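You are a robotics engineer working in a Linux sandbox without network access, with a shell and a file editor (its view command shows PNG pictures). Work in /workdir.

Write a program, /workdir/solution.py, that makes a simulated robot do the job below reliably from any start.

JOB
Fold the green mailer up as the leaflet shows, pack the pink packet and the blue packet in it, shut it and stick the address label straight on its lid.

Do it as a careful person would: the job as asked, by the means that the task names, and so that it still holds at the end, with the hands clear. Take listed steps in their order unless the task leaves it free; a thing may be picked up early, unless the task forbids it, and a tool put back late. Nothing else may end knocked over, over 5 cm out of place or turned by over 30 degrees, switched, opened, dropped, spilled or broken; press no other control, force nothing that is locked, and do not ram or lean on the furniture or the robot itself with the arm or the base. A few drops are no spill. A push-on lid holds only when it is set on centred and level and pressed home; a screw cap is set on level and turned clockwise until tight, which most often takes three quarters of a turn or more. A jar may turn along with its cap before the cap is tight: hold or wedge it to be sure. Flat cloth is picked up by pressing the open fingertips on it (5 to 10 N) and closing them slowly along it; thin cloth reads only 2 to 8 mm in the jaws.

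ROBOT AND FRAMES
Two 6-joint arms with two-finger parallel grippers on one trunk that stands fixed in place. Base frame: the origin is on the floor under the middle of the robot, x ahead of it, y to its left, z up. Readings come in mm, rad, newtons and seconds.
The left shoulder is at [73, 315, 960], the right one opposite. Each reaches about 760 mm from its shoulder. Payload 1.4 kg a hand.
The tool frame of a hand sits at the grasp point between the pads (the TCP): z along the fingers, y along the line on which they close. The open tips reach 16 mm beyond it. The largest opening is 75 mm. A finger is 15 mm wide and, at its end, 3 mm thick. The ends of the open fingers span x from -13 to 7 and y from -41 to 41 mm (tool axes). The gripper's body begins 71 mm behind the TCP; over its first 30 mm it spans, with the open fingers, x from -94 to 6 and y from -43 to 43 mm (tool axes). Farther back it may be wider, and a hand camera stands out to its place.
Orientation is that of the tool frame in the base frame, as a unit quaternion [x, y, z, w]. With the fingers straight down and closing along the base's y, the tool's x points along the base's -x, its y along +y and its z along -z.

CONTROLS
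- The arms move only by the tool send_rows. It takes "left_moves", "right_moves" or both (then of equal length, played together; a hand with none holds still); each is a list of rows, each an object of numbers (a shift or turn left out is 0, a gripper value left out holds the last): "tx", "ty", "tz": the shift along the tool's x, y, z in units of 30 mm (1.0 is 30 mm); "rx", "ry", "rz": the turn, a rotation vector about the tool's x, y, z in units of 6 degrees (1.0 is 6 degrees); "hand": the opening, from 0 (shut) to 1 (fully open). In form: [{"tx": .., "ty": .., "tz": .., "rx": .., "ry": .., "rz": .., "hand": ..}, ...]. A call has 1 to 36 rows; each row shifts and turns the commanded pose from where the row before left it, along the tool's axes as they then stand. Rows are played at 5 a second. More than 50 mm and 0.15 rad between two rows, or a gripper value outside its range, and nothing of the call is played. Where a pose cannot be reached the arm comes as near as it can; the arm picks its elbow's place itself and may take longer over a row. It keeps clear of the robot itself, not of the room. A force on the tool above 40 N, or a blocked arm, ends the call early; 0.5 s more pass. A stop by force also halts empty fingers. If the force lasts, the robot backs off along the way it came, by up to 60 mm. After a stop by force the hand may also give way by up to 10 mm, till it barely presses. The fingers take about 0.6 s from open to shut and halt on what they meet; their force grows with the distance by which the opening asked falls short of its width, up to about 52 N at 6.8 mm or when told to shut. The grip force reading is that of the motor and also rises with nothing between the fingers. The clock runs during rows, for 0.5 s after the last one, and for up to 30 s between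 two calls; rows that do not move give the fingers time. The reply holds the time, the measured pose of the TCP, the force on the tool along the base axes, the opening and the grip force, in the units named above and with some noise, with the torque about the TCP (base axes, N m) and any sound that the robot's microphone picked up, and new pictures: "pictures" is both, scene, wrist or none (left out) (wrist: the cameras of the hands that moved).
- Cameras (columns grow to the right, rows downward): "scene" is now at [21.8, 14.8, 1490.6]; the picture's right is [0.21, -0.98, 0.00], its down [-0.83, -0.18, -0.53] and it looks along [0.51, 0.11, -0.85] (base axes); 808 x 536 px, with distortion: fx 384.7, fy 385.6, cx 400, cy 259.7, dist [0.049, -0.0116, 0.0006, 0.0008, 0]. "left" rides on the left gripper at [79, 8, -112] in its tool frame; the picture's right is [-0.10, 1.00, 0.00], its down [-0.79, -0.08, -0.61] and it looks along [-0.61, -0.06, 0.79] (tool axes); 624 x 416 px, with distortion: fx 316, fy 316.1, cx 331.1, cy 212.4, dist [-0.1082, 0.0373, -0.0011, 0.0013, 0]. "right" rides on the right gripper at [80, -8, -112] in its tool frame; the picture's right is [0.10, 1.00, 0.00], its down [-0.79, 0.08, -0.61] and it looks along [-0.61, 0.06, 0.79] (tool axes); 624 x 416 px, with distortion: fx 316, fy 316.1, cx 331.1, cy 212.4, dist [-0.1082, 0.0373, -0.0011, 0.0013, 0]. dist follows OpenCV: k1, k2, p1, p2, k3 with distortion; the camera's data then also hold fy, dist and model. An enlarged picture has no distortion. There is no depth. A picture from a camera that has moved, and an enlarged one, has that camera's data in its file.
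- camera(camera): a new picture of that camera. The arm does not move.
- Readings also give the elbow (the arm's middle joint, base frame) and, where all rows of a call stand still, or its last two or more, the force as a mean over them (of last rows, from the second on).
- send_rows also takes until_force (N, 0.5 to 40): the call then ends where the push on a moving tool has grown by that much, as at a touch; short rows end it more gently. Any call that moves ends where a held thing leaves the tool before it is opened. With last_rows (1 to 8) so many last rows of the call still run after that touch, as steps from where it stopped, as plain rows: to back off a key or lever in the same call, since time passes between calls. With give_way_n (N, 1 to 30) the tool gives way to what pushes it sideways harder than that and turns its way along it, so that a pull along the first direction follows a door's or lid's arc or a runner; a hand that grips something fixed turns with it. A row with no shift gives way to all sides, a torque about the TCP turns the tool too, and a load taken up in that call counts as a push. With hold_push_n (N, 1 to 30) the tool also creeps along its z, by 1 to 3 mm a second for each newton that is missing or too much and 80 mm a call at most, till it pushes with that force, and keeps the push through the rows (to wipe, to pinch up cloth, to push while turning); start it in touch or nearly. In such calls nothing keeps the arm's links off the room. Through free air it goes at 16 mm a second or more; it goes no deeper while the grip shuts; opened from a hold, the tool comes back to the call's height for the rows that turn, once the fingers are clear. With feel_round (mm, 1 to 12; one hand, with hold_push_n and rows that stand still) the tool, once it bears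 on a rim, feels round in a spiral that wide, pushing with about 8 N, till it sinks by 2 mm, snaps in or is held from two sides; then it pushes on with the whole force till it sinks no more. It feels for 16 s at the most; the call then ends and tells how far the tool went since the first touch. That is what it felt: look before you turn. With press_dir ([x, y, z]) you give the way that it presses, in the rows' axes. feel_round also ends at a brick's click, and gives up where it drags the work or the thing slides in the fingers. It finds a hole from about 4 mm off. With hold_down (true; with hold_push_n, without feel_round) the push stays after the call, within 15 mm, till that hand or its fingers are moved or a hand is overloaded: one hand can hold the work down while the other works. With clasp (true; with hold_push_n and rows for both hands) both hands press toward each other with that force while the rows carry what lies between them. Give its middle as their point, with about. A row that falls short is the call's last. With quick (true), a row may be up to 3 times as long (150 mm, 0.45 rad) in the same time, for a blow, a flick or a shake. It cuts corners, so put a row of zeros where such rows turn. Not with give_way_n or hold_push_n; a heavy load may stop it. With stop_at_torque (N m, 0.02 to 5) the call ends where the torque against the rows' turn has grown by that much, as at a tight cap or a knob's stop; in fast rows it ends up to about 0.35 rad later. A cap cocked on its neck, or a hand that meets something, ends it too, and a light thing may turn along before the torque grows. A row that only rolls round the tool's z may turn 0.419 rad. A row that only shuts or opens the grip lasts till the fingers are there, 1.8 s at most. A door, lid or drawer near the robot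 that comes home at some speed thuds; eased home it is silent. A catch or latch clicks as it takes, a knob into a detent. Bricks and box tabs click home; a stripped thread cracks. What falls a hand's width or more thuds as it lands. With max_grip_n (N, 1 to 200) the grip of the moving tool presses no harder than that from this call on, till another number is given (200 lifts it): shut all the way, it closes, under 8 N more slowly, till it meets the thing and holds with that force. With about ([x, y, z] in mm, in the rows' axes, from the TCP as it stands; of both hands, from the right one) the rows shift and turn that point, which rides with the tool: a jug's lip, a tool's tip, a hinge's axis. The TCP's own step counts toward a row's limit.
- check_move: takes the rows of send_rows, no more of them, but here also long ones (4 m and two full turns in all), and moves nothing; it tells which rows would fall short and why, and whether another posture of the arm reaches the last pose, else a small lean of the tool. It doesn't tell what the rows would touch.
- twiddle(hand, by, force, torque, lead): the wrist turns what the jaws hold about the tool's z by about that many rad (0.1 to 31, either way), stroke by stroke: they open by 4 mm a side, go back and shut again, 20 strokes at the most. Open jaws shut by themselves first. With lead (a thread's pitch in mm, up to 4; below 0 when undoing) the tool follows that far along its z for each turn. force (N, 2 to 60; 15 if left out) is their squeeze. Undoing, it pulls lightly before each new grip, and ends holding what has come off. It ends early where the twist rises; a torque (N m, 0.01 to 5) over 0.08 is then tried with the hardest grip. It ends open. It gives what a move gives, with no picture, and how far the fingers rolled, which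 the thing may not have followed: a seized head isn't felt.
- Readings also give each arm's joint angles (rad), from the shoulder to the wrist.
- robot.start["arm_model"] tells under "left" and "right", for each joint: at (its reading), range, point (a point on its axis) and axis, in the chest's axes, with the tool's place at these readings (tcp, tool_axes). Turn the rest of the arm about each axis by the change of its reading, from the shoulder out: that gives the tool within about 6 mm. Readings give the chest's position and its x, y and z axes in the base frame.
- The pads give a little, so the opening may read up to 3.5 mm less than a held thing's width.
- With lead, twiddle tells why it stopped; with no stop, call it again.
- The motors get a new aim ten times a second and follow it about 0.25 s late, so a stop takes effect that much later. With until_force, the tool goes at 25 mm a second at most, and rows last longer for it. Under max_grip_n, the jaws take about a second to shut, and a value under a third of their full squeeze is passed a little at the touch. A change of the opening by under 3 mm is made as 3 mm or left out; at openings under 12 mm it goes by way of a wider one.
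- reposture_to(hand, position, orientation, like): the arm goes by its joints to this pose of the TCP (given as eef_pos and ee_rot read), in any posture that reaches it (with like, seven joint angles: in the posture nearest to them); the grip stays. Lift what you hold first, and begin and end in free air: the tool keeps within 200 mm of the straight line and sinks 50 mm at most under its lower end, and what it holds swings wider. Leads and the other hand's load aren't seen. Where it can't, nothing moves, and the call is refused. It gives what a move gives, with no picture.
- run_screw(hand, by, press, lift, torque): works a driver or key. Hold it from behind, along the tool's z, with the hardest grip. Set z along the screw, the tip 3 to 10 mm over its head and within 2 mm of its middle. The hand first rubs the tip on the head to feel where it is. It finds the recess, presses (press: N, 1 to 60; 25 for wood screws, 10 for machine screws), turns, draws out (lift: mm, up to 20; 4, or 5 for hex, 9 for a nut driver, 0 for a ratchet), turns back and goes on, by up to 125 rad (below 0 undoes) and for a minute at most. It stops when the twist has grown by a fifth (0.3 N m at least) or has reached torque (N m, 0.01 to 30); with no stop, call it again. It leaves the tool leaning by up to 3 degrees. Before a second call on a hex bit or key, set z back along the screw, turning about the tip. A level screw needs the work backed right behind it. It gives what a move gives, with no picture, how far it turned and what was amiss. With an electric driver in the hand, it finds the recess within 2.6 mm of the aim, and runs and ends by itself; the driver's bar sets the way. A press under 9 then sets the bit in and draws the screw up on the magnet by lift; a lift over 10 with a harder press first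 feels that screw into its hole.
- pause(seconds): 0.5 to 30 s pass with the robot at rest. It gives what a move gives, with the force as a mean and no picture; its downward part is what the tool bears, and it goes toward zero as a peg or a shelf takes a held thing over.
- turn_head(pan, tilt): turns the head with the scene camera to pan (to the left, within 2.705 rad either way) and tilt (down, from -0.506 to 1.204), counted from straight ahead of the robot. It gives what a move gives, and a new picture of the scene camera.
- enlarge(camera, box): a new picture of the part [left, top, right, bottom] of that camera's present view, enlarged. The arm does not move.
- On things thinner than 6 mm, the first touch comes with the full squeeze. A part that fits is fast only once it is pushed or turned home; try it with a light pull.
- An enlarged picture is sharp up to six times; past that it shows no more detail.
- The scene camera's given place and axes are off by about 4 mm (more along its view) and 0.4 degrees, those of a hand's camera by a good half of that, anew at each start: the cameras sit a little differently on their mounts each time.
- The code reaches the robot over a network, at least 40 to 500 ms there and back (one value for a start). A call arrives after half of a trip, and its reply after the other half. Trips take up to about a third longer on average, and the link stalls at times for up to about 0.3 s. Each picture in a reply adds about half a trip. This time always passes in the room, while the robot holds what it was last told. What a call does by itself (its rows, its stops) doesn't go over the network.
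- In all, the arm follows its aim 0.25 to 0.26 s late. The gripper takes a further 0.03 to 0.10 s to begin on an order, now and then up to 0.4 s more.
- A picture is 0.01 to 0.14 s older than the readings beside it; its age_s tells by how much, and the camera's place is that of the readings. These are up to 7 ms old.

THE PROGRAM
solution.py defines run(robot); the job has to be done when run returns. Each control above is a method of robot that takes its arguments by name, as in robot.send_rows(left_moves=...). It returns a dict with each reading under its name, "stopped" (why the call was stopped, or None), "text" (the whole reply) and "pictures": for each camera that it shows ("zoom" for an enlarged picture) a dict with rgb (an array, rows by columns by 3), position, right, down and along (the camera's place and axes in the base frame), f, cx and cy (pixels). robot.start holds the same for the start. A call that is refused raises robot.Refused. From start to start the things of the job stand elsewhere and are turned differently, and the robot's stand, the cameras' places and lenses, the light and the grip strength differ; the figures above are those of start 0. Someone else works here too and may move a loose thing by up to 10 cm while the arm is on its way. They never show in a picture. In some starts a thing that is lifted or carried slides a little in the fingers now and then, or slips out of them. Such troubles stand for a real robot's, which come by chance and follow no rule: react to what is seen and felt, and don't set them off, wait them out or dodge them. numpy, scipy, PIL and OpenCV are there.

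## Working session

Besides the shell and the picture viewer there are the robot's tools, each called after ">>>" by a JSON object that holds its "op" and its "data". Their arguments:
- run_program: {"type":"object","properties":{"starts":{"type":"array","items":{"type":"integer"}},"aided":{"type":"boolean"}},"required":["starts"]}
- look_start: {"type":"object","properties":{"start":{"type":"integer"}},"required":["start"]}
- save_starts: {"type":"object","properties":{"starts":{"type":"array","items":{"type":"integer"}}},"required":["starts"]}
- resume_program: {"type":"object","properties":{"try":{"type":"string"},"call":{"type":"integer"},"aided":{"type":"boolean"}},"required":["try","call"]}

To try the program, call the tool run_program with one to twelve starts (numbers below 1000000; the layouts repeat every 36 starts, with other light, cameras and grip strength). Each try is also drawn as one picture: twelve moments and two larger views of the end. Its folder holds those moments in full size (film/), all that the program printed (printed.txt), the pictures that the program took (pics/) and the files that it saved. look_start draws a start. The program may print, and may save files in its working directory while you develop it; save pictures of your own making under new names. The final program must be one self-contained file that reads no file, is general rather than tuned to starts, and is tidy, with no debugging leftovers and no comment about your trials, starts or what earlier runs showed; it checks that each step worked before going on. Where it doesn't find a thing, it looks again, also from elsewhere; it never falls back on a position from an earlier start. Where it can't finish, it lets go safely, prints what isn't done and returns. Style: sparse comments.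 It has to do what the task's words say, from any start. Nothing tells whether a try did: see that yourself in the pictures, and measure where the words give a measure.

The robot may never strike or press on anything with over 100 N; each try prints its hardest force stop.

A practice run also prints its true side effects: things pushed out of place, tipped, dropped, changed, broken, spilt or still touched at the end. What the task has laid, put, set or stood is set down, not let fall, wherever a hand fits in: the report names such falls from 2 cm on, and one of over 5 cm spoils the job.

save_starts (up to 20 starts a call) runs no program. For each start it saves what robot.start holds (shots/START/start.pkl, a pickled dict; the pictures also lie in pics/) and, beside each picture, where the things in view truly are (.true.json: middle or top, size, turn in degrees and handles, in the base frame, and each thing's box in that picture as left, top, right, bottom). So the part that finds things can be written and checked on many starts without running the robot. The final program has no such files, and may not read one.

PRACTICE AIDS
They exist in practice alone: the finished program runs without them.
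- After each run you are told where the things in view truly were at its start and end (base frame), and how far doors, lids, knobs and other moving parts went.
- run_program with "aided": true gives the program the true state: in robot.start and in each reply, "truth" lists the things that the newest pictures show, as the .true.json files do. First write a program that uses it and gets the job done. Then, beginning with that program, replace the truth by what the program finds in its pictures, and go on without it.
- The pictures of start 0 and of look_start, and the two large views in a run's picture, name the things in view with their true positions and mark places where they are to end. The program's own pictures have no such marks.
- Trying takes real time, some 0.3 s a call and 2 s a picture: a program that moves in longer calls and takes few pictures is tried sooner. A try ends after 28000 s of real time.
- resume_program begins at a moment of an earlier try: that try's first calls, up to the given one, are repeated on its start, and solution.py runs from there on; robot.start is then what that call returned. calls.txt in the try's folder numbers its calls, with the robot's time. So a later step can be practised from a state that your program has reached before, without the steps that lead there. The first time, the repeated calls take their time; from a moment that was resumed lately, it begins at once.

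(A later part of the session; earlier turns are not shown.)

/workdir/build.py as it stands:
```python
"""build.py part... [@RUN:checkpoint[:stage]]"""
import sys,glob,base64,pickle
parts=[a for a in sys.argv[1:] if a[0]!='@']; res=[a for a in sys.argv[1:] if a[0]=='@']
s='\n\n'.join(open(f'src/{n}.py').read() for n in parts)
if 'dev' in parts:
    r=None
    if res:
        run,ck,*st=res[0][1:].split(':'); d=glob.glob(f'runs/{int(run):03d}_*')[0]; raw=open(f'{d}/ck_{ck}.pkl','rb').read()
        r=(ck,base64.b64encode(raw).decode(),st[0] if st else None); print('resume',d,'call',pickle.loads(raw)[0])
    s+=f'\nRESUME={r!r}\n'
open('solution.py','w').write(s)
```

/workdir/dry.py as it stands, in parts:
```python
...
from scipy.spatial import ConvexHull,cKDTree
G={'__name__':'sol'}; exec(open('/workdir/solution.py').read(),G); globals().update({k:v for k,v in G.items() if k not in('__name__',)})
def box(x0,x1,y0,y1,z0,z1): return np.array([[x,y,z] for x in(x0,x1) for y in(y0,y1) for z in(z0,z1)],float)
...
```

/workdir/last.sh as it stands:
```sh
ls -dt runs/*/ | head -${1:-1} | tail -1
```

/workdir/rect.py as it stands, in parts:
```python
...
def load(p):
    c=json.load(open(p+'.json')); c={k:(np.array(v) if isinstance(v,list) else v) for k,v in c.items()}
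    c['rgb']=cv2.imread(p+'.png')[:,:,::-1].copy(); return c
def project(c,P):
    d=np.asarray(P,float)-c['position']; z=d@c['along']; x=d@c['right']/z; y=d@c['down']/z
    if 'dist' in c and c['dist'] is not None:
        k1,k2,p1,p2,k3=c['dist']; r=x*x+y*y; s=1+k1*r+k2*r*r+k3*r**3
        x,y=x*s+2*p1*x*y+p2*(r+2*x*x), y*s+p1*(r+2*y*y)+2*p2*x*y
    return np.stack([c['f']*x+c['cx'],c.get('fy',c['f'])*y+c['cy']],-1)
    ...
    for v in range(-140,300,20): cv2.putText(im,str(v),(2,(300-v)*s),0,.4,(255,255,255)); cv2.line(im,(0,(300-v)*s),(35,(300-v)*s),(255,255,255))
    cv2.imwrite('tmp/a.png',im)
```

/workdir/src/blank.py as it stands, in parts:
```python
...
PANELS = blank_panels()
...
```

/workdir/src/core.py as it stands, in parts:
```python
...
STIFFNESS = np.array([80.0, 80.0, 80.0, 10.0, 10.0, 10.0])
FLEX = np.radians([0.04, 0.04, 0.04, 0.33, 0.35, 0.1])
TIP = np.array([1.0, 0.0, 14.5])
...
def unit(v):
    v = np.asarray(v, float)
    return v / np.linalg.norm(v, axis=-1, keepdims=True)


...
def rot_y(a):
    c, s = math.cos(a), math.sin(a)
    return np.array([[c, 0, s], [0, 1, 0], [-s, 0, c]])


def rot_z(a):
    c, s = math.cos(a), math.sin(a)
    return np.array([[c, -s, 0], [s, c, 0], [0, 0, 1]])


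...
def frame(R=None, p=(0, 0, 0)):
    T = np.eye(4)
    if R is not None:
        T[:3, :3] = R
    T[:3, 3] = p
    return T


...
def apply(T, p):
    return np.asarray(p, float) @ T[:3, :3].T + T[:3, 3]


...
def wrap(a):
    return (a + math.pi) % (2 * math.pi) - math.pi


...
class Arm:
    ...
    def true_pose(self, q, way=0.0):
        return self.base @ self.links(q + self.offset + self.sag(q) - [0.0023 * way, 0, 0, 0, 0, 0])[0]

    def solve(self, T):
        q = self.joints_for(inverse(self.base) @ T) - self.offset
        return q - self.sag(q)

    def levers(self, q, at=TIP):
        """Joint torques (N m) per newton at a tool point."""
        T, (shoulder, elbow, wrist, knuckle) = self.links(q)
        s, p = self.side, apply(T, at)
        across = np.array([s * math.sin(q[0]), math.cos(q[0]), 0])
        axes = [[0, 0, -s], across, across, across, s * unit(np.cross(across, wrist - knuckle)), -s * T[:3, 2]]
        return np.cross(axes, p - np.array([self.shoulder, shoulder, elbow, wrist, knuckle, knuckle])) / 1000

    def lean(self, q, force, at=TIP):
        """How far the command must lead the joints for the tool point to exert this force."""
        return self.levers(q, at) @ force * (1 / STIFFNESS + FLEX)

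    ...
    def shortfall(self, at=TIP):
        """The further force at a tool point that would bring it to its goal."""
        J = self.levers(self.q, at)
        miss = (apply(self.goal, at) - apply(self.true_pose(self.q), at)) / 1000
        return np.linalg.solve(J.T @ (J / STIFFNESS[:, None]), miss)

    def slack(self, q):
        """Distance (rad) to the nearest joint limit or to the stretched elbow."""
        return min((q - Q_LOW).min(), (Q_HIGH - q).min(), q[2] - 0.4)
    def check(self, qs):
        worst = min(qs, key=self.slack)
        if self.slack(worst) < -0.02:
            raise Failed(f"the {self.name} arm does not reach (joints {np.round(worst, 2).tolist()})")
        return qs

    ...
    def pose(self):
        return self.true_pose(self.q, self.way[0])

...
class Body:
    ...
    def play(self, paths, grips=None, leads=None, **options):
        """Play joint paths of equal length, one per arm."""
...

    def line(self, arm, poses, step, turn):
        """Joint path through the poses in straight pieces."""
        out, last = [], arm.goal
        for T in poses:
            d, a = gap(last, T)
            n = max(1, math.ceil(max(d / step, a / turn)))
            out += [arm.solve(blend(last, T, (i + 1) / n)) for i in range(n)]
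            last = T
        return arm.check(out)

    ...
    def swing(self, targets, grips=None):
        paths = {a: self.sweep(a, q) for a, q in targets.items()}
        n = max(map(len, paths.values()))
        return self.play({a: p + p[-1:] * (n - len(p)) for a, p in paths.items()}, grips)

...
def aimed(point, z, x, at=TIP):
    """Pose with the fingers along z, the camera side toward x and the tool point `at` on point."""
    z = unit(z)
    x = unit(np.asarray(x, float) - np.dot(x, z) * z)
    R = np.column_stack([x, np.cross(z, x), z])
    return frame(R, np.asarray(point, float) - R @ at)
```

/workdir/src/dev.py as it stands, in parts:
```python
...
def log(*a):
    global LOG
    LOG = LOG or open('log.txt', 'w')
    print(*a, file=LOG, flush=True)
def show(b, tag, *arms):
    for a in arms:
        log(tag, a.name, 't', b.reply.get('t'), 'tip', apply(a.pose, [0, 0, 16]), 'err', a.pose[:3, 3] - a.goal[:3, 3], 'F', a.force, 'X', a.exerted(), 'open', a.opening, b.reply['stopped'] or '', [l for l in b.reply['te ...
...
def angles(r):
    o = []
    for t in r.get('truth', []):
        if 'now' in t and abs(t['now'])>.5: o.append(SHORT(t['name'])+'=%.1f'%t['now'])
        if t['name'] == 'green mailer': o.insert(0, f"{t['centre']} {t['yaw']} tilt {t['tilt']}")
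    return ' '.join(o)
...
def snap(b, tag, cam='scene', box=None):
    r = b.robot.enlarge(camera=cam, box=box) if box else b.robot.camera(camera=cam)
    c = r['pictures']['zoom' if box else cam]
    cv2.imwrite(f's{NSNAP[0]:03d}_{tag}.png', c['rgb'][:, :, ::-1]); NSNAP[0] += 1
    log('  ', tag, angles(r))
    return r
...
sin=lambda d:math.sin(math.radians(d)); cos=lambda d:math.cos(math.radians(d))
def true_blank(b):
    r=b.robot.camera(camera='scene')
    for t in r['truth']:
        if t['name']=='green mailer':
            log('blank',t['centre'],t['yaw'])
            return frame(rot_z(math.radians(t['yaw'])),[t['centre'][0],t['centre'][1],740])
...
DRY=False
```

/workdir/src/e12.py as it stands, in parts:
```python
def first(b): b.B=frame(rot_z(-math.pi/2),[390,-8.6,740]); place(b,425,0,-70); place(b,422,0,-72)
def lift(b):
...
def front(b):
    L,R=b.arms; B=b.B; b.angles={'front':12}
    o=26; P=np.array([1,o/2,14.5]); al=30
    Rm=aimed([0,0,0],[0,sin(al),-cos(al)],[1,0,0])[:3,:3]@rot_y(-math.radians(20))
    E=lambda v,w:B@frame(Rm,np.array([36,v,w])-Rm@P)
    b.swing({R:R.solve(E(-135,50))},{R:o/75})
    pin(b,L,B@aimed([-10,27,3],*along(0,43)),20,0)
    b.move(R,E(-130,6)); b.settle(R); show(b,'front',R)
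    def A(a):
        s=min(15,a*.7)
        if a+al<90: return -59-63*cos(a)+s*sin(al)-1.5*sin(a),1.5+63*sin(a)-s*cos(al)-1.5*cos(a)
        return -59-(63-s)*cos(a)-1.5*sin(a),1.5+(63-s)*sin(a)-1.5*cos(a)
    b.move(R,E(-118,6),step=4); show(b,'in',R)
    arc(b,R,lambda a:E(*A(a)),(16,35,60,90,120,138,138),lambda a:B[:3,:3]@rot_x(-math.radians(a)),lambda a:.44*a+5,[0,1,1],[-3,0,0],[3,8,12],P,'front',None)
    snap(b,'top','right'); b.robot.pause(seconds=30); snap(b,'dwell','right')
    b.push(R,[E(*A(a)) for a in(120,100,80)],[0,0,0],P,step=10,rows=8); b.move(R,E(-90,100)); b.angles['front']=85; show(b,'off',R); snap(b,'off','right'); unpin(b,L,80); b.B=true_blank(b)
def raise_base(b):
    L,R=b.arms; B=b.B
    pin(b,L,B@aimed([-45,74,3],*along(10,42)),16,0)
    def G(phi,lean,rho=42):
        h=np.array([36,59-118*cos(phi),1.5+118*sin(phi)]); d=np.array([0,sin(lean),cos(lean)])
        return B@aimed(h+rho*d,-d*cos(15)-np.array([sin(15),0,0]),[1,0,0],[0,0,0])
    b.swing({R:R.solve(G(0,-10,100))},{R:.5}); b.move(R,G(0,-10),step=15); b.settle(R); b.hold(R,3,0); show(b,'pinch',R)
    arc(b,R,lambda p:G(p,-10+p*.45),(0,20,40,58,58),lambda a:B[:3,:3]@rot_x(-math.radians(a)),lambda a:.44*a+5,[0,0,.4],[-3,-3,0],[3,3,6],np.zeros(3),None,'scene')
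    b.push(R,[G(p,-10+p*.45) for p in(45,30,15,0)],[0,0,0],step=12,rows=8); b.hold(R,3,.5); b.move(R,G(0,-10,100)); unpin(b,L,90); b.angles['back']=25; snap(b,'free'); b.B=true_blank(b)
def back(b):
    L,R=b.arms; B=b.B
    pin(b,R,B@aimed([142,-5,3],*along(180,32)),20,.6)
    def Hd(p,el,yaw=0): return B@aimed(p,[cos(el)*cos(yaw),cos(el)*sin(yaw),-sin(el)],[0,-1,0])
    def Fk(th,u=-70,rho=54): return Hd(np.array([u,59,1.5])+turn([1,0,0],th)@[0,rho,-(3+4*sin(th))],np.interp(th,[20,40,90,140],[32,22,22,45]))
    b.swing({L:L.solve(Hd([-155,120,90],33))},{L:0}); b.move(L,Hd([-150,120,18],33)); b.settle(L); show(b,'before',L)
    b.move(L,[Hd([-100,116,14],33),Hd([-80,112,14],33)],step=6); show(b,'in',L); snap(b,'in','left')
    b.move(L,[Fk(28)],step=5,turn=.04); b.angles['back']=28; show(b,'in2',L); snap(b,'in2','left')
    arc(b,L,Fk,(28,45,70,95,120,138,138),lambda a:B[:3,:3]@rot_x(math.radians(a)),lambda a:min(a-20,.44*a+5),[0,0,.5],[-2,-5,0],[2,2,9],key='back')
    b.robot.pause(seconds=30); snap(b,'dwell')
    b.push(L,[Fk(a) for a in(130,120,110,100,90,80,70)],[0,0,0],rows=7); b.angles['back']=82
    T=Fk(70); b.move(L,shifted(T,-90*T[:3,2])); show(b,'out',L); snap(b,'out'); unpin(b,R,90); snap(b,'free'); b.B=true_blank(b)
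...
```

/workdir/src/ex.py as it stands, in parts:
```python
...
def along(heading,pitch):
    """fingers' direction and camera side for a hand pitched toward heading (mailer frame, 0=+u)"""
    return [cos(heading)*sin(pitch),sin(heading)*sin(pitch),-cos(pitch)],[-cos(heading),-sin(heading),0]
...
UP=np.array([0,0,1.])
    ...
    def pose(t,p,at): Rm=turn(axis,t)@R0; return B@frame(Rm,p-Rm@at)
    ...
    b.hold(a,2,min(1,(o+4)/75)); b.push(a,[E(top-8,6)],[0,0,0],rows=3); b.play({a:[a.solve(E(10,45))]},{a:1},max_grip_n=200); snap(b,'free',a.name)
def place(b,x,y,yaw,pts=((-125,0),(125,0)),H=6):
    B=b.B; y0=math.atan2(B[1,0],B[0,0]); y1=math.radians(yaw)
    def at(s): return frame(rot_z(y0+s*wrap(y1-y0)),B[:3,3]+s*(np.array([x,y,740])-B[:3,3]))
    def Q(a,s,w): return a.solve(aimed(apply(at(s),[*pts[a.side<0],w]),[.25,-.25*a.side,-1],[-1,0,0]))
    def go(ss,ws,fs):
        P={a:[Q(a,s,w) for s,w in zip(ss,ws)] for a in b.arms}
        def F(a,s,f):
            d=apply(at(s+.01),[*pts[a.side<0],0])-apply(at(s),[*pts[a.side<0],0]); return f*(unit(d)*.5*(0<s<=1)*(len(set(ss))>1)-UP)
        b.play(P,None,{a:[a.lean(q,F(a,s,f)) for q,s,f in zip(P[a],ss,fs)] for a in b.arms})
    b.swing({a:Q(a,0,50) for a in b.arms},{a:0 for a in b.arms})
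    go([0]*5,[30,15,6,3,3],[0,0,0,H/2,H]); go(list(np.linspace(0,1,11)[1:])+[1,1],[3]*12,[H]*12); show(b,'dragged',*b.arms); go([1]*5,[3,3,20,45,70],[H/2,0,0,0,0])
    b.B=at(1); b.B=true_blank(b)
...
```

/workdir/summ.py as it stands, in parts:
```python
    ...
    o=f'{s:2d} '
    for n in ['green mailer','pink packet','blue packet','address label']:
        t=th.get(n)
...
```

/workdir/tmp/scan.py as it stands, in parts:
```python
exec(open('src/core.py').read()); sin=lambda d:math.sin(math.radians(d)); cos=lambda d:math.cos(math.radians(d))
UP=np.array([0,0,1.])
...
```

```bash
cd /workdir && cat rect.py && cat > tmp/maps.py <<'E'
import sys; sys.path.insert(0,'/workdir')
from rect import load,project
exec(open('src/core.py').read()); exec(open('src/blank.py').read())
import json
X,Y,YAW=map(float,sys.argv[1:4]); ims=[]; k=.25
for s in range(int(sys.argv[4]),int(sys.argv[5])):
    c=load(f'shots/{s}/pics/000_scene')
    xs=np.arange(950,100,-1/k); ys=np.arange(680,-600,-1/k); P=np.stack(np.meshgrid(xs,ys,[740.],indexing='ij'),-1)[:,:,0]
    p=project(c,P.reshape(-1,3)).reshape(len(xs),len(ys),2).astype(np.float32)
    im=cv2.remap(c['rgb'],p[...,0],p[...,1],cv2.INTER_LINEAR)[:,:,::-1]; im=(255*(im/255.)**.7).astype(np.uint8).copy()
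    px=lambda q:np.c_[(680-q[:,1])*k,(950-q[:,0])*k].round().astype(np.int32)
    B=frame(rot_z(math.radians(YAW)),[X,Y,740])
    for n,(_,_,_,o) in PANELS.items(): cv2.polylines(im,[px(apply(B,np.c_[o,np.zeros(len(o))]))],True,(255,255,0),1)
    th={t['name']:t for cam in('scene','left','right') for t in json.load(open(f'shots/{s}/pics/000_{cam}.true.json'))['things']}
    t=th['address label']; F=frame(rot_z(math.radians(t['yaw'])),t['centre'])
    cv2.polylines(im,[px(apply(F,[[-60,-22,0],[60,-22,0],[60,96,0],[-60,96,0]]))],True,(0,0,255),1)
    cv2.putText(im,str(s),(3,14),0,.5,(0,255,255),2); ims.append(im)
cv2.imwrite('tmp/a.png',np.vstack([np.hstack(ims[i:i+5]) for i in range(0,len(ims)-4,5)]))
E
python3 tmp/maps.py 410 80 -80 0 20
```

```text
import cv2,json,numpy as np
def load(p):
    c=json.load(open(p+'.json')); c={k:(np.array(v) if isinstance(v,list) else v) for k,v in c.items()}
    c['rgb']=cv2.imread(p+'.png')[:,:,::-1].copy(); return c
def project(c,P):
    d=np.asarray(P,float)-c['position']; z=d@c['along']; x=d@c['right']/z; y=d@c['down']/z
    if 'dist' in c and c['dist'] is not None:
        k1,k2,p1,p2,k3=c['dist']; r=x*x+y*y; s=1+k1*r+k2*r*r+k3*r**3
        x,y=x*s+2*p1*x*y+p2*(r+2*x*x), y*s+p1*(r+2*y*y)+2*p2*x*y
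    return np.stack([c['f']*x+c['cx'],c.get('fy',c['f'])*y+c['cy']],-1)
def rectify(c,o,yaw,u0,u1,v0,v1,s):
    a=np.radians(yaw); U=np.array([np.cos(a),np.sin(a),0]); V=np.array([-np.sin(a),np.cos(a),0])
    u,v=np.meshgrid(np.arange(u0,u1,1/s),np.arange(v1,v0,-1/s))
    p=project(c,np.array(o)+u[...,None]*U+v[...,None]*V).astype(np.float32)
    return cv2.remap(c['rgb'],p[...,0],p[...,1],cv2.INTER_CUBIC)
if __name__=='__main__':
    c=load('runs/004_start0/pics/009_zoom')
    s=3
    im=rectify(c,[430,100,743],-121.7,-240,240,-140,300,s)[:,:,::-1]
    im=np.clip(im*2.0,0,255).astype(np.uint8).copy()
    for u in range(-240,240,20): cv2.putText(im,str(u),((u+240)*s,12),0,.4,(255,255,255)); cv2.line(im,((u+240)*s,0),((u+240)*s,25),(255,255,255))
    for v in range(-140,300,20): cv2.putText(im,str(v),(2,(300-v)*s),0,.4,(255,255,255)); cv2.line(im,(0,(300-v)*s),(35,(300-v)*s),(255,255,255))
    cv2.imwrite('tmp/a.png',im)
```

View /workdir/tmp/a.png

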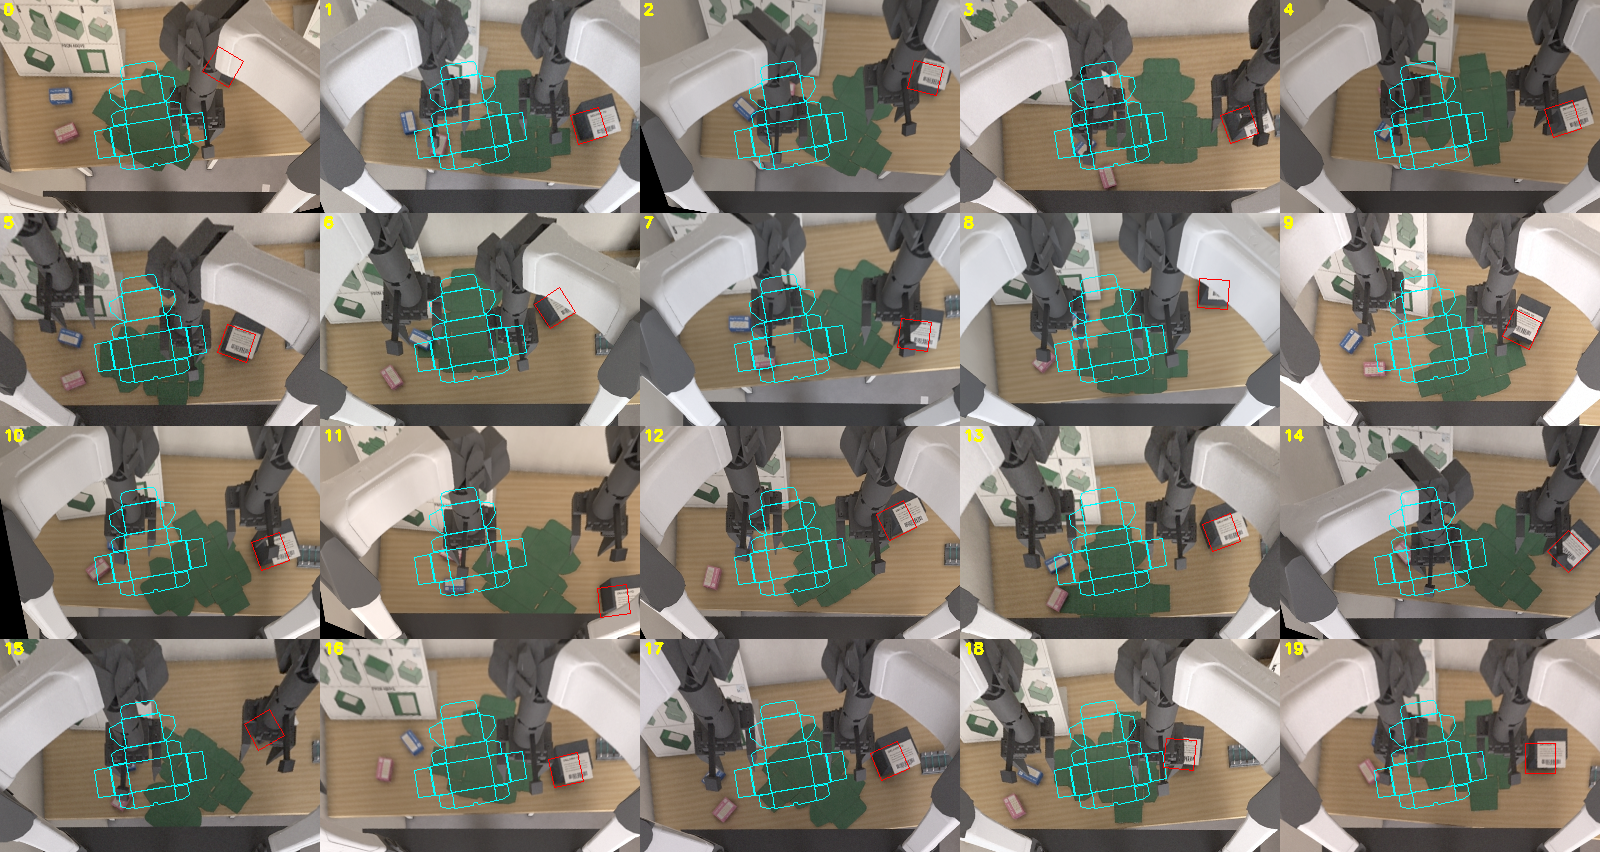

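```bash
cd /workdir
python3 - <<'E'
s=open('/workdir/src/e12.py').read()
s=s.replace("-d*cos(15)-np.array([sin(15),0,0])","-d*cos(28)-np.array([sin(28),0,0])").replace("p*.45","p*.38").replace("h=np.array([36,","h=np.array([30,").replace("[-10,27,3],*along(0,43)","[-18,27,3],*along(-8,43)")
open('/workdir/src/e12.py','w').write(s)
E
python3 build.py core blank dev cal25 ex e12 && python3 dry.py 2>&1 | sed 's/\[[lr].finger[^]]*\]//g' | grep -v "^arc[1-9][0-9]:" | tail -n +13
```

```text
arc138: slackR=0.78(6) table=18(l.camera) plate=134(r.body) hands=0(body/finger-1) 
arc138: slackR=0.78(6) table=18(l.camera) plate=143(r.body) hands=0(body/finger-1) 
off: slackR=0.66(3) table=18(l.camera) plate=100(r.finger+1) hands=5(body/finger-1)
== raise_base: slackL=0.98(5) table=18(l.camera) plate=100(r.finger+1) hands=40(body/finger-1)
pin: slackL=1.02(5) table=21(l.camera) plate=100(r.finger+1) hands=70(body/body)  
pinch: slackR=0.75(3) table=21(l.camera) plate=101(r.finger+1) hands=53(body/finger-1)    
== back: slackR=0.33(4) table=21(l.camera) plate=127(r.finger+1) hands=36(body/finger-1) slackL=1.12(5)
pin: slackR=0.37(6) table=46(r.finger-1) plate=175(r.finger+1) hands=49(finger-1/body)    
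before: slackL=0.61(5) table=27(l.body) plate=188(l.camera) hands=114(finger-1/body)    
in: slackL=0.61(5) table=23(l.body) plate=199(l.camera)          
in2: slackL=0.61(5) table=23(l.body) plate=209(l.camera)         [l.body~(wing, -1):4]    
arc120: slackL=0.58(5) table=46(r.finger-1) plate=137(l.camera) hands=154(finger-1/finger-1)              [r.body~(wing, 1):-17]
arc138: slackL=0.78(5) table=46(r.finger-1) plate=126(l.camera) hands=163(finger-1/finger-1)              [r.body~(wing, 1):3]
arc138: slackL=0.90(5) table=46(r.finger-1) plate=126(l.camera) hands=175(finger-1/finger-1)              [r.body~(wing, 1):3]
out: slackL=0.43(5) table=41(l.body) plate=131(l.camera) hands=154(finger-1/finger-1)    
== end: slackR=0.37(6) table=46(r.finger-1) plate=152(l.camera)
```

```bash
cd /workdir && python3 - <<'E'
s=open('/workdir/src/e12.py').read()
s=s.replace("rot_y(-math.radians(20))","rot_y(-math.radians(28))").replace("np.array([36,v,w])","np.array([40,v,w])").replace("[142,-5,3],*along(180,32)","[146,0,3],*along(180,43)").replace("P=np.array([1,o/2,14.5])","P=np.array([4,o/2,14.5])")
open('/workdir/src/e12.py','w').write(s)
E
python3 build.py core blank dev cal25 ex e12 && python3 dry.py 2>&1 | sed 's/\[[lr].finger[^]]*\]//g' | grep "^arc1[23]"
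```

```text
arc120: slackR=0.67(3) table=18(l.camera) plate=117(r.body) hands=12(body/finger-1) 
arc138: slackR=0.72(6) table=18(l.camera) plate=137(r.body) hands=9(body/finger-1) 
arc138: slackR=0.73(6) table=18(l.camera) plate=146(r.body) hands=9(body/finger-1) 
arc120: slackL=0.58(5) table=18(r.camera) plate=137(l.camera)               [r.body~(wing, 1):0]
arc138: slackL=0.78(5) table=18(r.camera) plate=126(l.camera)               
arc138: slackL=0.90(5) table=18(r.camera) plate=126(l.camera)               
```

>>> {"op": "run_program", "data": {"starts": [25], "aided": true}}

```text
start 25: the program ran to its end; ended at 208 s after 118 calls; force stops 0; side effects: none; picture: runs/038_start25/film.png
truly, at the start (base frame, mm): green mailer middle [390.0, -9.0, 742.0], turned -90.0 degrees; pink packet middle [367.0, 291.0, 749.0], turned -114.0 degrees; green mailer inside top [394.0, -9.0, 743.0], turned -90.0 degrees; blue packet middle [596.0, 221.0, 749.0], turned 99.0 degrees; address label middle [543.0, -362.0, 815.0], turned -86.0 degrees; green mailer right front ear middle [301.0, -120.0, 742.0], turned to -0.0 degrees (shut 90.0, open 0.0); green mailer right outer wall middle [390.0, -129.0, 742.0], turned to 0.0 degrees (shut 90.0, open 0.0); green mailer right wall top middle [390.0, -163.0, 742.0], turned to -0.0 degrees (shut 90.0, open 0.0); green mailer right inner wall middle [390.0, -198.0, 742.0], turned to -0.0 degrees (shut 90.0, open 0.0); green mailer front wall middle [300.0, -9.0, 742.0], turned to -0.0 degrees (shut 90.0, open 0.0); green mailer left front ear middle [301.0, 102.0, 742.0], turned to 0.0 degrees (shut 90.0, open 0.0); green mailer right back ear middle [479.0, -120.0, 742.0], turned to -0.0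 degrees (shut 90.0, open 0.0); green mailer left wall top middle [390.0, 146.0, 742.0], turned to -0.0 degrees (shut 90.0, open 0.0); green mailer left outer wall middle [390.0, 111.0, 742.0], turned to 0.0 degrees (shut 90.0, open 0.0); green mailer left inner wall middle [390.0, 181.0, 742.0], turned to -0.0 degrees (shut 90.0, open 0.0); green mailer back wall middle [481.0, -8.0, 742.0], turned to -0.1 degrees (shut 90.0, open 0.0)
truly, at the end (base frame, mm): green mailer middle [420.0, -3.0, 742.0], turned -75.0 degrees; pink packet middle [367.0, 291.0, 749.0], turned -114.0 degrees; green mailer inside top [424.0, -2.0, 743.0], turned -75.0 degrees; blue packet middle [596.0, 223.0, 749.0], turned 99.0 degrees; address label middle [543.0, -362.0, 815.0], turned -86.0 degrees; green mailer left back ear middle [477.0, 128.0, 742.0], turned to 0.1 degrees (shut 90.0, open 0.0); green mailer right wall top middle [462.0, -152.0, 742.0], turned to 0.4 degrees (shut 90.0, open 0.0); green mailer right outer wall middle [452.0, -118.0, 742.0], turned to -0.0 degrees (shut 90.0, open 0.0); green mailer right inner wall middle [471.0, -185.0, 742.0], turned to -0.0 degrees (shut 90.0, open 0.0); green mailer left wall top middle [379.0, 146.0, 742.0], turned to 0.2 degrees (shut 90.0, open 0.0); green mailer left inner wall middle [370.0, 180.0, 742.0], turned to 0.0 degrees (shut 90.0, open 0.0); green mailer left outer wall middle [388.0, 113.0, 742.0], turned to 0.0 degrees (shut 90.0, open 0.0); green mailer right front ear middle [369.0, -132.0, 758.0], turned to 0.0 degrees (shut 90.0, open 0.0); green mailer right back ear middle [536.0, -86.0, 742.0], turned to 0.1 degrees (shut 90.0, open 0.0); green mailer left lid wing middle [567.0, 142.0, 742.0], turned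 to 0.0 degrees (shut 90.0, open 0.0); green mailer back wall middle [508.0, 21.0, 742.0], turned to 0.0 degrees (shut 90.0, open 0.0)
truly, parts that move: green mailer right front ear turns from 90 (shut) to 0 (open) degrees: -0 at the start, -0 to -0 on the way, 0 at the end; green mailer right outer wall turns from 90 (shut) to 0 (open) degrees: 0 at the start, 0 to 0.1 on the way, -0 at the end; green mailer right wall top turns from 90 (shut) to 0 (open) degrees: -0 at the start, -0 to 0.4 on the way, 0.4 at the end; green mailer right inner wall turns from 90 (shut) to 0 (open) degrees: -0 at the start, -0 to -0 on the way, -0 at the end; green mailer front wall turns from 90 (shut) to 0 (open) degrees: -0 at the start, -0 to 65.2 on the way, 32.4 at the end; green mailer left front ear turns from 90 (shut) to 0 (open) degrees: 0 at the start, 0 to 0 on the way, 0 at the end; green mailer right back ear turns from 90 (shut) to 0 (open) degrees: -0 at the start, -0 to 0.1 on the way, 0.1 at the end; green mailer left wall top turns from 90 (shut) to 0 (open) degrees: -0 at the start, -0 to 0.2 on the way, 0.2 at the end
```

```bash
cd /workdir && d=$(sh last.sh); cut -c1-200 $d/log.txt | grep -v "^F "
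```

```text
dragged left t 7.7 tip [381.  116.1 743.8] err [-2.5 -0.9  2. ] F [2.1 2.6 6.5] X [-1.8 -2.4 -7.4] open 0.0  
dragged right t 7.7 tip [ 447.  -124.8  740.6] err [-20.9  -7.3  -0.8] F [-6.7 -2.9  9.8] X [ 5.5  2.6 -8.9] open 0.0  
blank [408.0, -3.0, 741.0] -79.0
dragged left t 15.6 tip [382.8 117.1 743.3] err [-1.7 -1.3  1.4] F [0.6 3.  9.2] X [ -0.3  -3.7 -10.1] open 0.0  
dragged right t 15.6 tip [ 441.6 -127.5  740.7] err [-19.2  -8.4  -0.7] F [-7.  -2.9 10. ] X [ 5.5  2.7 -9. ] open 0.0  
blank [412.0, -3.0, 742.0] -77.0
== ck lift call 10 t 17.3
nudged right t 34.6 tip [339.7 -64.1 743.5] err [-1.1  0.6  0.2] F [-0.9 -0.9  1.5] X [ 0.9 -0.1 -1.6] open 72.0  
down right t 37.5 tip [332.4 -64.  734.5] err [-8.   0.6 -5.4] F [-1.2  2.3 23.3] X [ -2.7  -1.4 -25.5] open 72.0  
shut right t 43.5 tip [332.4 -63.5 734.9] err [-8.   1.1 -5. ] F [-1.   1.5 23.8] X [ -2.6  -1.5 -26.2] open 71.1  
up right t 47.4 tip [351.  -59.1 747.2] err [  5.5   4.4 -13.4] F [-1.3  0.  22.5] X [ -3.   -0.8 -22.2] open 42.0  
   up [416.0, -2.0, 742.0] -77.0 tilt 0 fwal=11.9
   free [415.0, -2.0, 742.0] -77.0 tilt 0 fwal=11.9
blank [415.0, -2.0, 742.0] -77.0
== ck front call 32 t 51.3
pin left t 60.5 tip [434.   25.2 741.2] err [-3.3  5.1 -1.1] F [-2.2  2.3 23.4] X [  0.4  -1.5 -22.2] open 0.0  
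front right t 63.2 tip [306.8 -63.2 752. ] err [-0.2  0.4 -0.9] F [ 0.3 -0.7  1.3] X [ 2.1  2.3 -4. ] open 26.3  
in right t 64.6 tip [318.4 -60.6 753.4] err [-0.4  0.3  0.4] F [-1.7 -0.4  2.4] X [ 3.6  3.8 -6.7] open 26.3  
arc35 right t 66.3 tip [327.7 -60.4 766.5] err [-4.5 -2.6 -3.8] F [-2.9 -0.8 -2.9] X [2.5 0.4 0.6] open 26.3  
arc60 right t 67.9 tip [337.  -61.7 774.4] err [-13.7  -8.  -14.3] F [-3.7 -0.3 -3.7] X [ 2.1 -1.5  5.2] open 26.6  
arc90 right t 69.6 tip [364.9 -55.1 786.2] err [-9.4 -6.7 -9.8] F [-5.4 -0.8 -2.3] X [ 7.2  2.7 -3.7] open 26.6  
arc120 right t 71.2 tip [374.2 -58.5 764.8] err [-22.9 -15.1 -25. ] F [-5.8 -0.8  1.6] X [ 5.1  1.1 -2.5] open 26.3  
arc138 right t 72.9 tip [382.4 -58.3 753.5] err [-26.2 -17.6 -27.2] F [-6.3 -3.1  1.1] X [ 5.3  1.5 -1.9] open 26.6  
arc138 right t 73.9 tip [382.9 -57.4 754. ] err [-25.7 -16.7 -26.6] F [-6.3 -2.6  0.3] X [4.  1.1 0.2] open 26.6  
   top [420.0, -2.0, 741.0] -75.0 tilt 0 fwal=64.8
   dwell [420.0, -2.0, 741.0] -74.0 tilt 0 fwal=64.7
off right t 108.3 tip [346.4 -55.6 848.4] err [ 0.3 -0.9  1.4] F [ 1.7  0.6 -0.6] X [-0.8 -0.6  1.3] open 26.3  
   off [420.0, -2.0, 741.0] -74.0 tilt 0 fwal=34.9
blank [420.0, -2.0, 741.0] -74.0
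== ck raise_base call 56 t 111.6
pin left t 117.6 tip [477.4  64.1 741.9] err [-2.   3.9 -0.5] F [-4.   2.4 22.2] X [  1.6  -2.4 -21. ] open 0.0  
pinch right t 125.5 tip [366.2 -40.6 769.5] err [1.3 0.6 0.5] F [ 1.4  0.2 -1.3] X [-0.4 -0.9  1.7] open 0.0  
arc20 right t 127.1 tip [380.  -34.2 815. ] err [4.5 3.7 5.2] F [-3.1 -0.7  0.9] X [-0.5 -0.4  0.9] open 0.0  
   arc20 [420.0, -2.0, 742.0] -74.0 tilt 0 fwal=33.1
arc40 right t 129.0 tip [401.8 -27.6 848.2] err [3.2 3.8 3.1] F [-3.4 -1.7 -0.1] X [-0.  -0.1  0.8] open 0.0  
   arc40 [420.0, -2.0, 742.0] -74.0 tilt 0 fwal=33.1
arc58 right t 130.9 tip [429.1 -20.5 870.1] err [0.7 2.5 1.3] F [-4.7 -2.2 -0.5] X [-0.2 -0.5  1.2] open 0.0  
   arc58 [420.0, -2.0, 742.0] -74.0 tilt 0 fwal=33.1
arc58 right t 132.1 tip [429.9 -21.6 869.6] err [1.6 1.4 0.7] F [-1.2 -0.3 -0.6] X [ 0.   0.  -0.1] open 0.0  
   arc58 [420.0, -2.0, 742.0] -74.0 tilt 0 fwal=33.1
   free [420.0, -3.0, 742.0] -74.0 tilt 0 fwal=32.4
blank [420.0, -3.0, 742.0] -74.0
== ck back call 83 t 141.2
pin right t 149.3 tip [ 457.  -143.   739.1] err [-2.6 -1.2 -3.4] F [-0.4  1.4 20. ] X [  0.1  -0.2 -20.8] open 45.1  
before left t 155.1 tip [495.4 174.7 757.9] err [0.1 1.4 0.7] F [0.  0.2 0.5] X [ 0.9 -1.  -0.5] open 0.0  
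in left t 158.4 tip [510.  105.  756.2] err [3.1 1.2 3. ] F [-2.8  0.2  1.7] X [ 0.7 -1.2 -1. ] open 0.0  
   in [420.0, -3.0, 742.0] -75.0 tilt 0
in2 left t 159.8 tip [508.2  94.9 761.3] err [ 1.4  1.5 -0.4] F [0.3 0.3 0.6] X [ 0.5 -1.   0.3] open 0.0  
   in2 [420.0, -3.0, 742.0] -75.0 tilt 0
arc45 left t 161.7 tip [493.9  88.2 775.5] err [-5.1 -2.8  0.4] F [ 3.4 -0.1 -2.5] X [ 0.7 -0.3  1.3] open 0.0  
   arc45 [420.0, -3.0, 742.0] -75.0 tilt 0
arc70 left t 163.6 tip [475.2  83.9 790.7] err [-7.  -2.3  1.1] F [ 3.   0.3 -2.4] X [ 0.2 -0.6 -0.2] open 0.0  
   arc70 [420.0, -3.0, 742.0] -75.0 tilt 0
arc95 left t 165.4 tip [458.2  78.2 796.6] err [-2.5 -1.8  1.1] F [ 1.1 -0.3 -1.5] X [ 0.  -0.3 -0.5] open 0.0  
   arc95 [420.0, -3.0, 742.0] -75.0 tilt 0
arc120 left t 167.3 tip [434.8  74.1 788.9] err [-3.1  0.5 -1.8] F [ 1.9 -0.7 -1. ] X [-0.2 -0.7 -1.2] open 0.0  
   arc120 [420.0, -3.0, 742.0] -75.0 tilt 0
arc138 left t 169.2 tip [418.5  70.4 778.6] err [-4.9  0.7 -2.2] F [-0.8  0.6 -0.9] X [ 0.2 -0.5 -0.8] open 0.0  
   arc138 [420.0, -3.0, 742.0] -75.0 tilt 0
arc138 left t 170.4 tip [420.7  70.9 779. ] err [-2.8  1.2 -1.8] F [ 0.9 -0.4 -0.9] X [-0.  -0.3 -0.4] open 0.0  
   arc138 [420.0, -3.0, 742.0] -75.0 tilt 0
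   dwell [420.0, -3.0, 742.0] -75.0 tilt 0
out left t 204.8 tip [460.5 166.3 820.4] err [ 0.9 -0.3 -2.6] F [-0.1 -1.7 -0.8] X [-0.6  0.9  0.9] open 0.0  
   out [420.0, -3.0, 742.0] -75.0 tilt 0 fwal=32.4
   free [420.0, -3.0, 742.0] -75.0 tilt 0
blank [420.0, -3.0, 742.0] -75.0
== ck end call 118 t 207.5
```

```bash
cd /workdir && python3 - <<'E'
s=open('src/core.py').read()
s=s.replace('''    def line(self, arm''','''    def track(self, courses, limit=8.0, tolerance=5.0, patience=4, watch=None):
        """Lead tool points along their courses of (pose, point, force expected), making up what force is missing."""
        extra = {a: np.zeros(3) for a in courses}
        for marks in zip(*courses.values()):
            for _ in range(patience):
                paths, leads = {}, {}
                for arm, (T, at, force) in zip(courses, marks):
                    q, = arm.check([arm.solve(T)])
                    lead = arm.lean(q, force + extra[arm], at)
                    paths[arm], leads[arm] = [(arm.aim + q) / 2, q], [(arm.lead + lead) / 2, lead]
                if not self.play(paths, None, leads):
                    return False
                miss = 0.0
                for arm, (T, at, force) in zip(courses, marks):
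                    more = extra[arm] + 0.7 * arm.shortfall(at)
                    extra[arm] = more * min(1.0, limit / (np.linalg.norm(more) + 1e-9))
                    miss = max(miss, np.linalg.norm(arm.miss(at)))
                if watch:
                    watch(marks, extra)
                if miss < tolerance:
                    break
            else:
                if miss > 3 * tolerance:
                    return False
        return True

    def line(self, arm''')
s=s.replace('''        J = self.levers(self.q, at)
        miss = (apply(self.goal, at) - apply(self.true_pose(self.q), at)) / 1000
        return np.linalg.solve(J.T @ (J / STIFFNESS[:, None]), miss)
''','''        J = self.levers(self.q, at)
        return np.linalg.solve(1000 * J.T @ (J / STIFFNESS[:, None]) + np.eye(3), self.miss(at))

    def miss(self, at=TIP):
        return apply(self.goal, at) - apply(self.pose, at)
''')
s=s.replace('''        return self.true_pose(self.q, self.way[0])''','''        load = (self.aim + self.lead - self.q) * STIFFNESS * self.lead.any()
        return self.true_pose(self.q - FLEX * load, self.way[0])''')
open('src/core.py','w').write(s)
s=open('src/ex.py').read()
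s=s[:s.index('def place(')]+'''def place(b,x,y,yaw,pts=((-125,0),(125,0)),H=7):
    B=b.B; y0=math.atan2(B[1,0],B[0,0]); y1=math.radians(yaw)
    def at(s): return frame(rot_z(y0+s*wrap(y1-y0)),B[:3,3]+s*(np.array([x,y,740])-B[:3,3]))
    tip=lambda a,s,w=3:apply(at(s),[*pts[a.side<0],w])
    def Q(a,s,w): return a.solve(aimed(tip(a,s,w),[.25,-.25*a.side,-1],[-1,0,0]))
    def go(ss,ws,fs):
        P={a:[Q(a,s,w) for s,w in zip(ss,ws)] for a in b.arms}
        b.play(P,None,{a:[a.lean(q,f*(D[a]-UP*H)) for q,f in zip(P[a],fs)] for a in b.arms})
    b.swing({a:Q(a,0,50) for a in b.arms},{a:0 for a in b.arms}); D={a:np.zeros(3) for a in b.arms}
    go([0]*5,[30,15,6,3,3],[0,0,0,.5,1])
    n=int(max(np.linalg.norm(tip(a,1)-tip(a,0)) for a in b.arms)/15)+1
    D={a:unit(tip(a,.1)-tip(a,0))*.5*H for a in b.arms}
    for s in list(np.arange(1,n+1)/n)+[1]*3:
        go([s,s],[3,3],[1,1])
        for a in b.arms:
            d=D[a]+.7*a.shortfall()*[1,1,0]; D[a]=d*min(1,1.2*H/np.linalg.norm(d))
    show(b,'dragged',*b.arms); go([1]*5,[3,3,20,45,70],[.5,0,0,0,0])
    b.B=at(1); b.B=true_blank(b)
def moment(k,a,rest=0): return k*max(0,min(a-rest,.44*a+5))
def arc(b,a,pose,angles,force,at=TIP,key=None,**o):
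    def watch(marks,extra):
        t=angles[[m[0] is marks[0][0] for m in course].index(True)]
        if key: b.angles[key]=t
        if DRY: show(b,'arc%d'%t,a)
        log('  arc%d'%t,'miss',b.B[:3,:3].T@a.miss(at),'F0',b.B[:3,:3].T@marks[0][2],'extra',b.B[:3,:3].T@extra[a])
    course=[(pose(t),at,b.B[:3,:3]@force(t)) for t in angles]
    ok=b.track({a:course},watch=watch,**o)
    if not ok: log('TRACK FAILED')
    return ok
'''
open('src/ex.py','w').write(s)
s=open('src/e12.py').read()
import re
L=s.split('\n')
for i,l in enumerate(L):
    if l.startswith('    arc(b,R,lambda a:E'): L[i]="    arc(b,R,lambda a:E(*A(a)),[25,36,48,60,72,84,96,108,120,130,138,138],lambda a:moment(4.7,a)/(63-min(15,a*.7))*np.array([0,sin(a),cos(a)]),P,'front')"
    if l.startswith('    arc(b,R,lambda p:G'): L[i]="    arc(b,R,lambda p:G(p,-10+p*.38),[10,20,30,40,50,58],lambda a:(.3+2*moment(4.7,a)/118)*np.array([0,sin(a),cos(a)]),np.zeros(3)); snap(b,'tilted')"
    if l.startswith('    arc(b,L,Fk'): L[i]="    arc(b,L,Fk,[38,50,62,74,86,98,110,120,130,138,138],lambda a:moment(4.7,a,25)/54*np.array([0,-sin(a),cos(a)]),key='back'); snap(b,'top')"
    if l.startswith('def first'): L[i]="def first(b): b.B=frame(rot_z(-math.pi/2),[390,-8.6,740]); place(b,420,0,-72)"
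open('src/e12.py','w').write('\n'.join(L))
E
python3 build.py core blank dev cal25 ex e12 @38:front && python3 dry.py 2>&1 | sed 's/\[[lr].finger[^]]*\]//g' | tail -2
```

```text
resume runs/038_start25 call 32
out: slackL=0.40(5) table=18(r.camera) plate=139(l.camera)      
== end: slackR=0.36(6) table=18(r.camera) plate=170(l.camera)
```

>>> {"op": "resume_program", "data": {"try": "runs/038_start25", "call": 32, "aided": true}}

```text
start 25: the program ran to its end; ended at 223 s after 100 calls; force stops 0; side effects: none; picture: runs/039_start25/film.png
truly, at the start (base frame, mm): green mailer middle [390.0, -9.0, 742.0], turned -90.0 degrees; pink packet middle [367.0, 291.0, 749.0], turned -114.0 degrees; green mailer inside top [394.0, -9.0, 743.0], turned -90.0 degrees; blue packet middle [596.0, 221.0, 749.0], turned 99.0 degrees; address label middle [543.0, -362.0, 815.0], turned -86.0 degrees; green mailer right front ear middle [301.0, -120.0, 742.0], turned to -0.0 degrees (shut 90.0, open 0.0); green mailer right outer wall middle [390.0, -129.0, 742.0], turned to 0.0 degrees (shut 90.0, open 0.0); green mailer right wall top middle [390.0, -163.0, 742.0], turned to -0.0 degrees (shut 90.0, open 0.0); green mailer right inner wall middle [390.0, -198.0, 742.0], turned to -0.0 degrees (shut 90.0, open 0.0); green mailer front wall middle [300.0, -9.0, 742.0], turned to -0.0 degrees (shut 90.0, open 0.0); green mailer left front ear middle [301.0, 102.0, 742.0], turned to 0.0 degrees (shut 90.0, open 0.0); green mailer right back ear middle [479.0, -120.0, 742.0], turned to -0.0 degrees (shut 90.0, open 0.0); green mailer left wall top middle [390.0, 146.0, 742.0], turned to -0.0 degrees (shut 90.0, open 0.0); green mailer left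 outer wall middle [390.0, 111.0, 742.0], turned to 0.0 degrees (shut 90.0, open 0.0); green mailer left inner wall middle [390.0, 181.0, 742.0], turned to -0.0 degrees (shut 90.0, open 0.0); green mailer back wall middle [481.0, -8.0, 742.0], turned to -0.1 degrees (shut 90.0, open 0.0)
truly, at the end (base frame, mm): green mailer middle [418.0, -3.0, 742.0], turned -76.0 degrees; pink packet middle [367.0, 291.0, 749.0], turned -114.0 degrees; green mailer inside top [422.0, -2.0, 743.0], turned -76.0 degrees; blue packet middle [596.0, 221.0, 749.0], turned 99.0 degrees; address label middle [543.0, -362.0, 815.0], turned -86.0 degrees; green mailer right wall top middle [455.0, -153.0, 742.0], turned to 0.4 degrees (shut 90.0, open 0.0); green mailer left back ear middle [479.0, 126.0, 742.0], turned to 0.0 degrees (shut 90.0, open 0.0); green mailer right inner wall middle [463.0, -187.0, 742.0], turned to -0.0 degrees (shut 90.0, open 0.0); green mailer right outer wall middle [447.0, -119.0, 742.0], turned to -0.0 degrees (shut 90.0, open 0.0); green mailer left wall top middle [381.0, 148.0, 742.0], turned to 0.1 degrees (shut 90.0, open 0.0); green mailer left inner wall middle [373.0, 181.0, 742.0], turned to 0.0 degrees (shut 90.0, open 0.0); green mailer right front ear middle [363.0, -131.0, 758.0], turned to 0.0 degrees (shut 90.0, open 0.0); green mailer left outer wall middle [390.0, 114.0, 742.0], turned to 0.0 degrees (shut 90.0, open 0.0); green mailer right back ear middle [531.0, -90.0, 742.0], turned to 0.0 degrees (shut 90.0, open 0.0); green mailer left lid wing middle [569.0, 137.0, 742.0], turned to 0.0 degrees (shut 90.0, open 0.0); green mailer back wall middle [506.0, 19.0, 742.0], turned to -0.0 degrees (shut 90.0, open 0.0)
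truly, parts that move: green mailer right front ear turns from 90 (shut) to 0 (open) degrees: -0 at the start, -0 to -0 on the way, 0 at the end; green mailer right outer wall turns from 90 (shut) to 0 (open) degrees: 0 at the start, 0 to 0.1 on the way, -0 at the end; green mailer right wall top turns from 90 (shut) to 0 (open) degrees: -0 at the start, -0 to 0.4 on the way, 0.4 at the end; green mailer right inner wall turns from 90 (shut) to 0 (open) degrees: -0 at the start, -0 to -0 on the way, -0 at the end; green mailer front wall turns from 90 (shut) to 0 (open) degrees: -0 at the start, -0 to 63.7 on the way, 33.6 at the end; green mailer left front ear turns from 90 (shut) to 0 (open) degrees: 0 at the start, 0 to 0 on the way, 0 at the end; green mailer right back ear turns from 90 (shut) to 0 (open) degrees: -0 at the start, -0 to 0.1 on the way, 0 at the end; green mailer left wall top turns from 90 (shut) to 0 (open) degrees: -0 at the start, -0 to 0.2 on the way, 0.1 at the end
```

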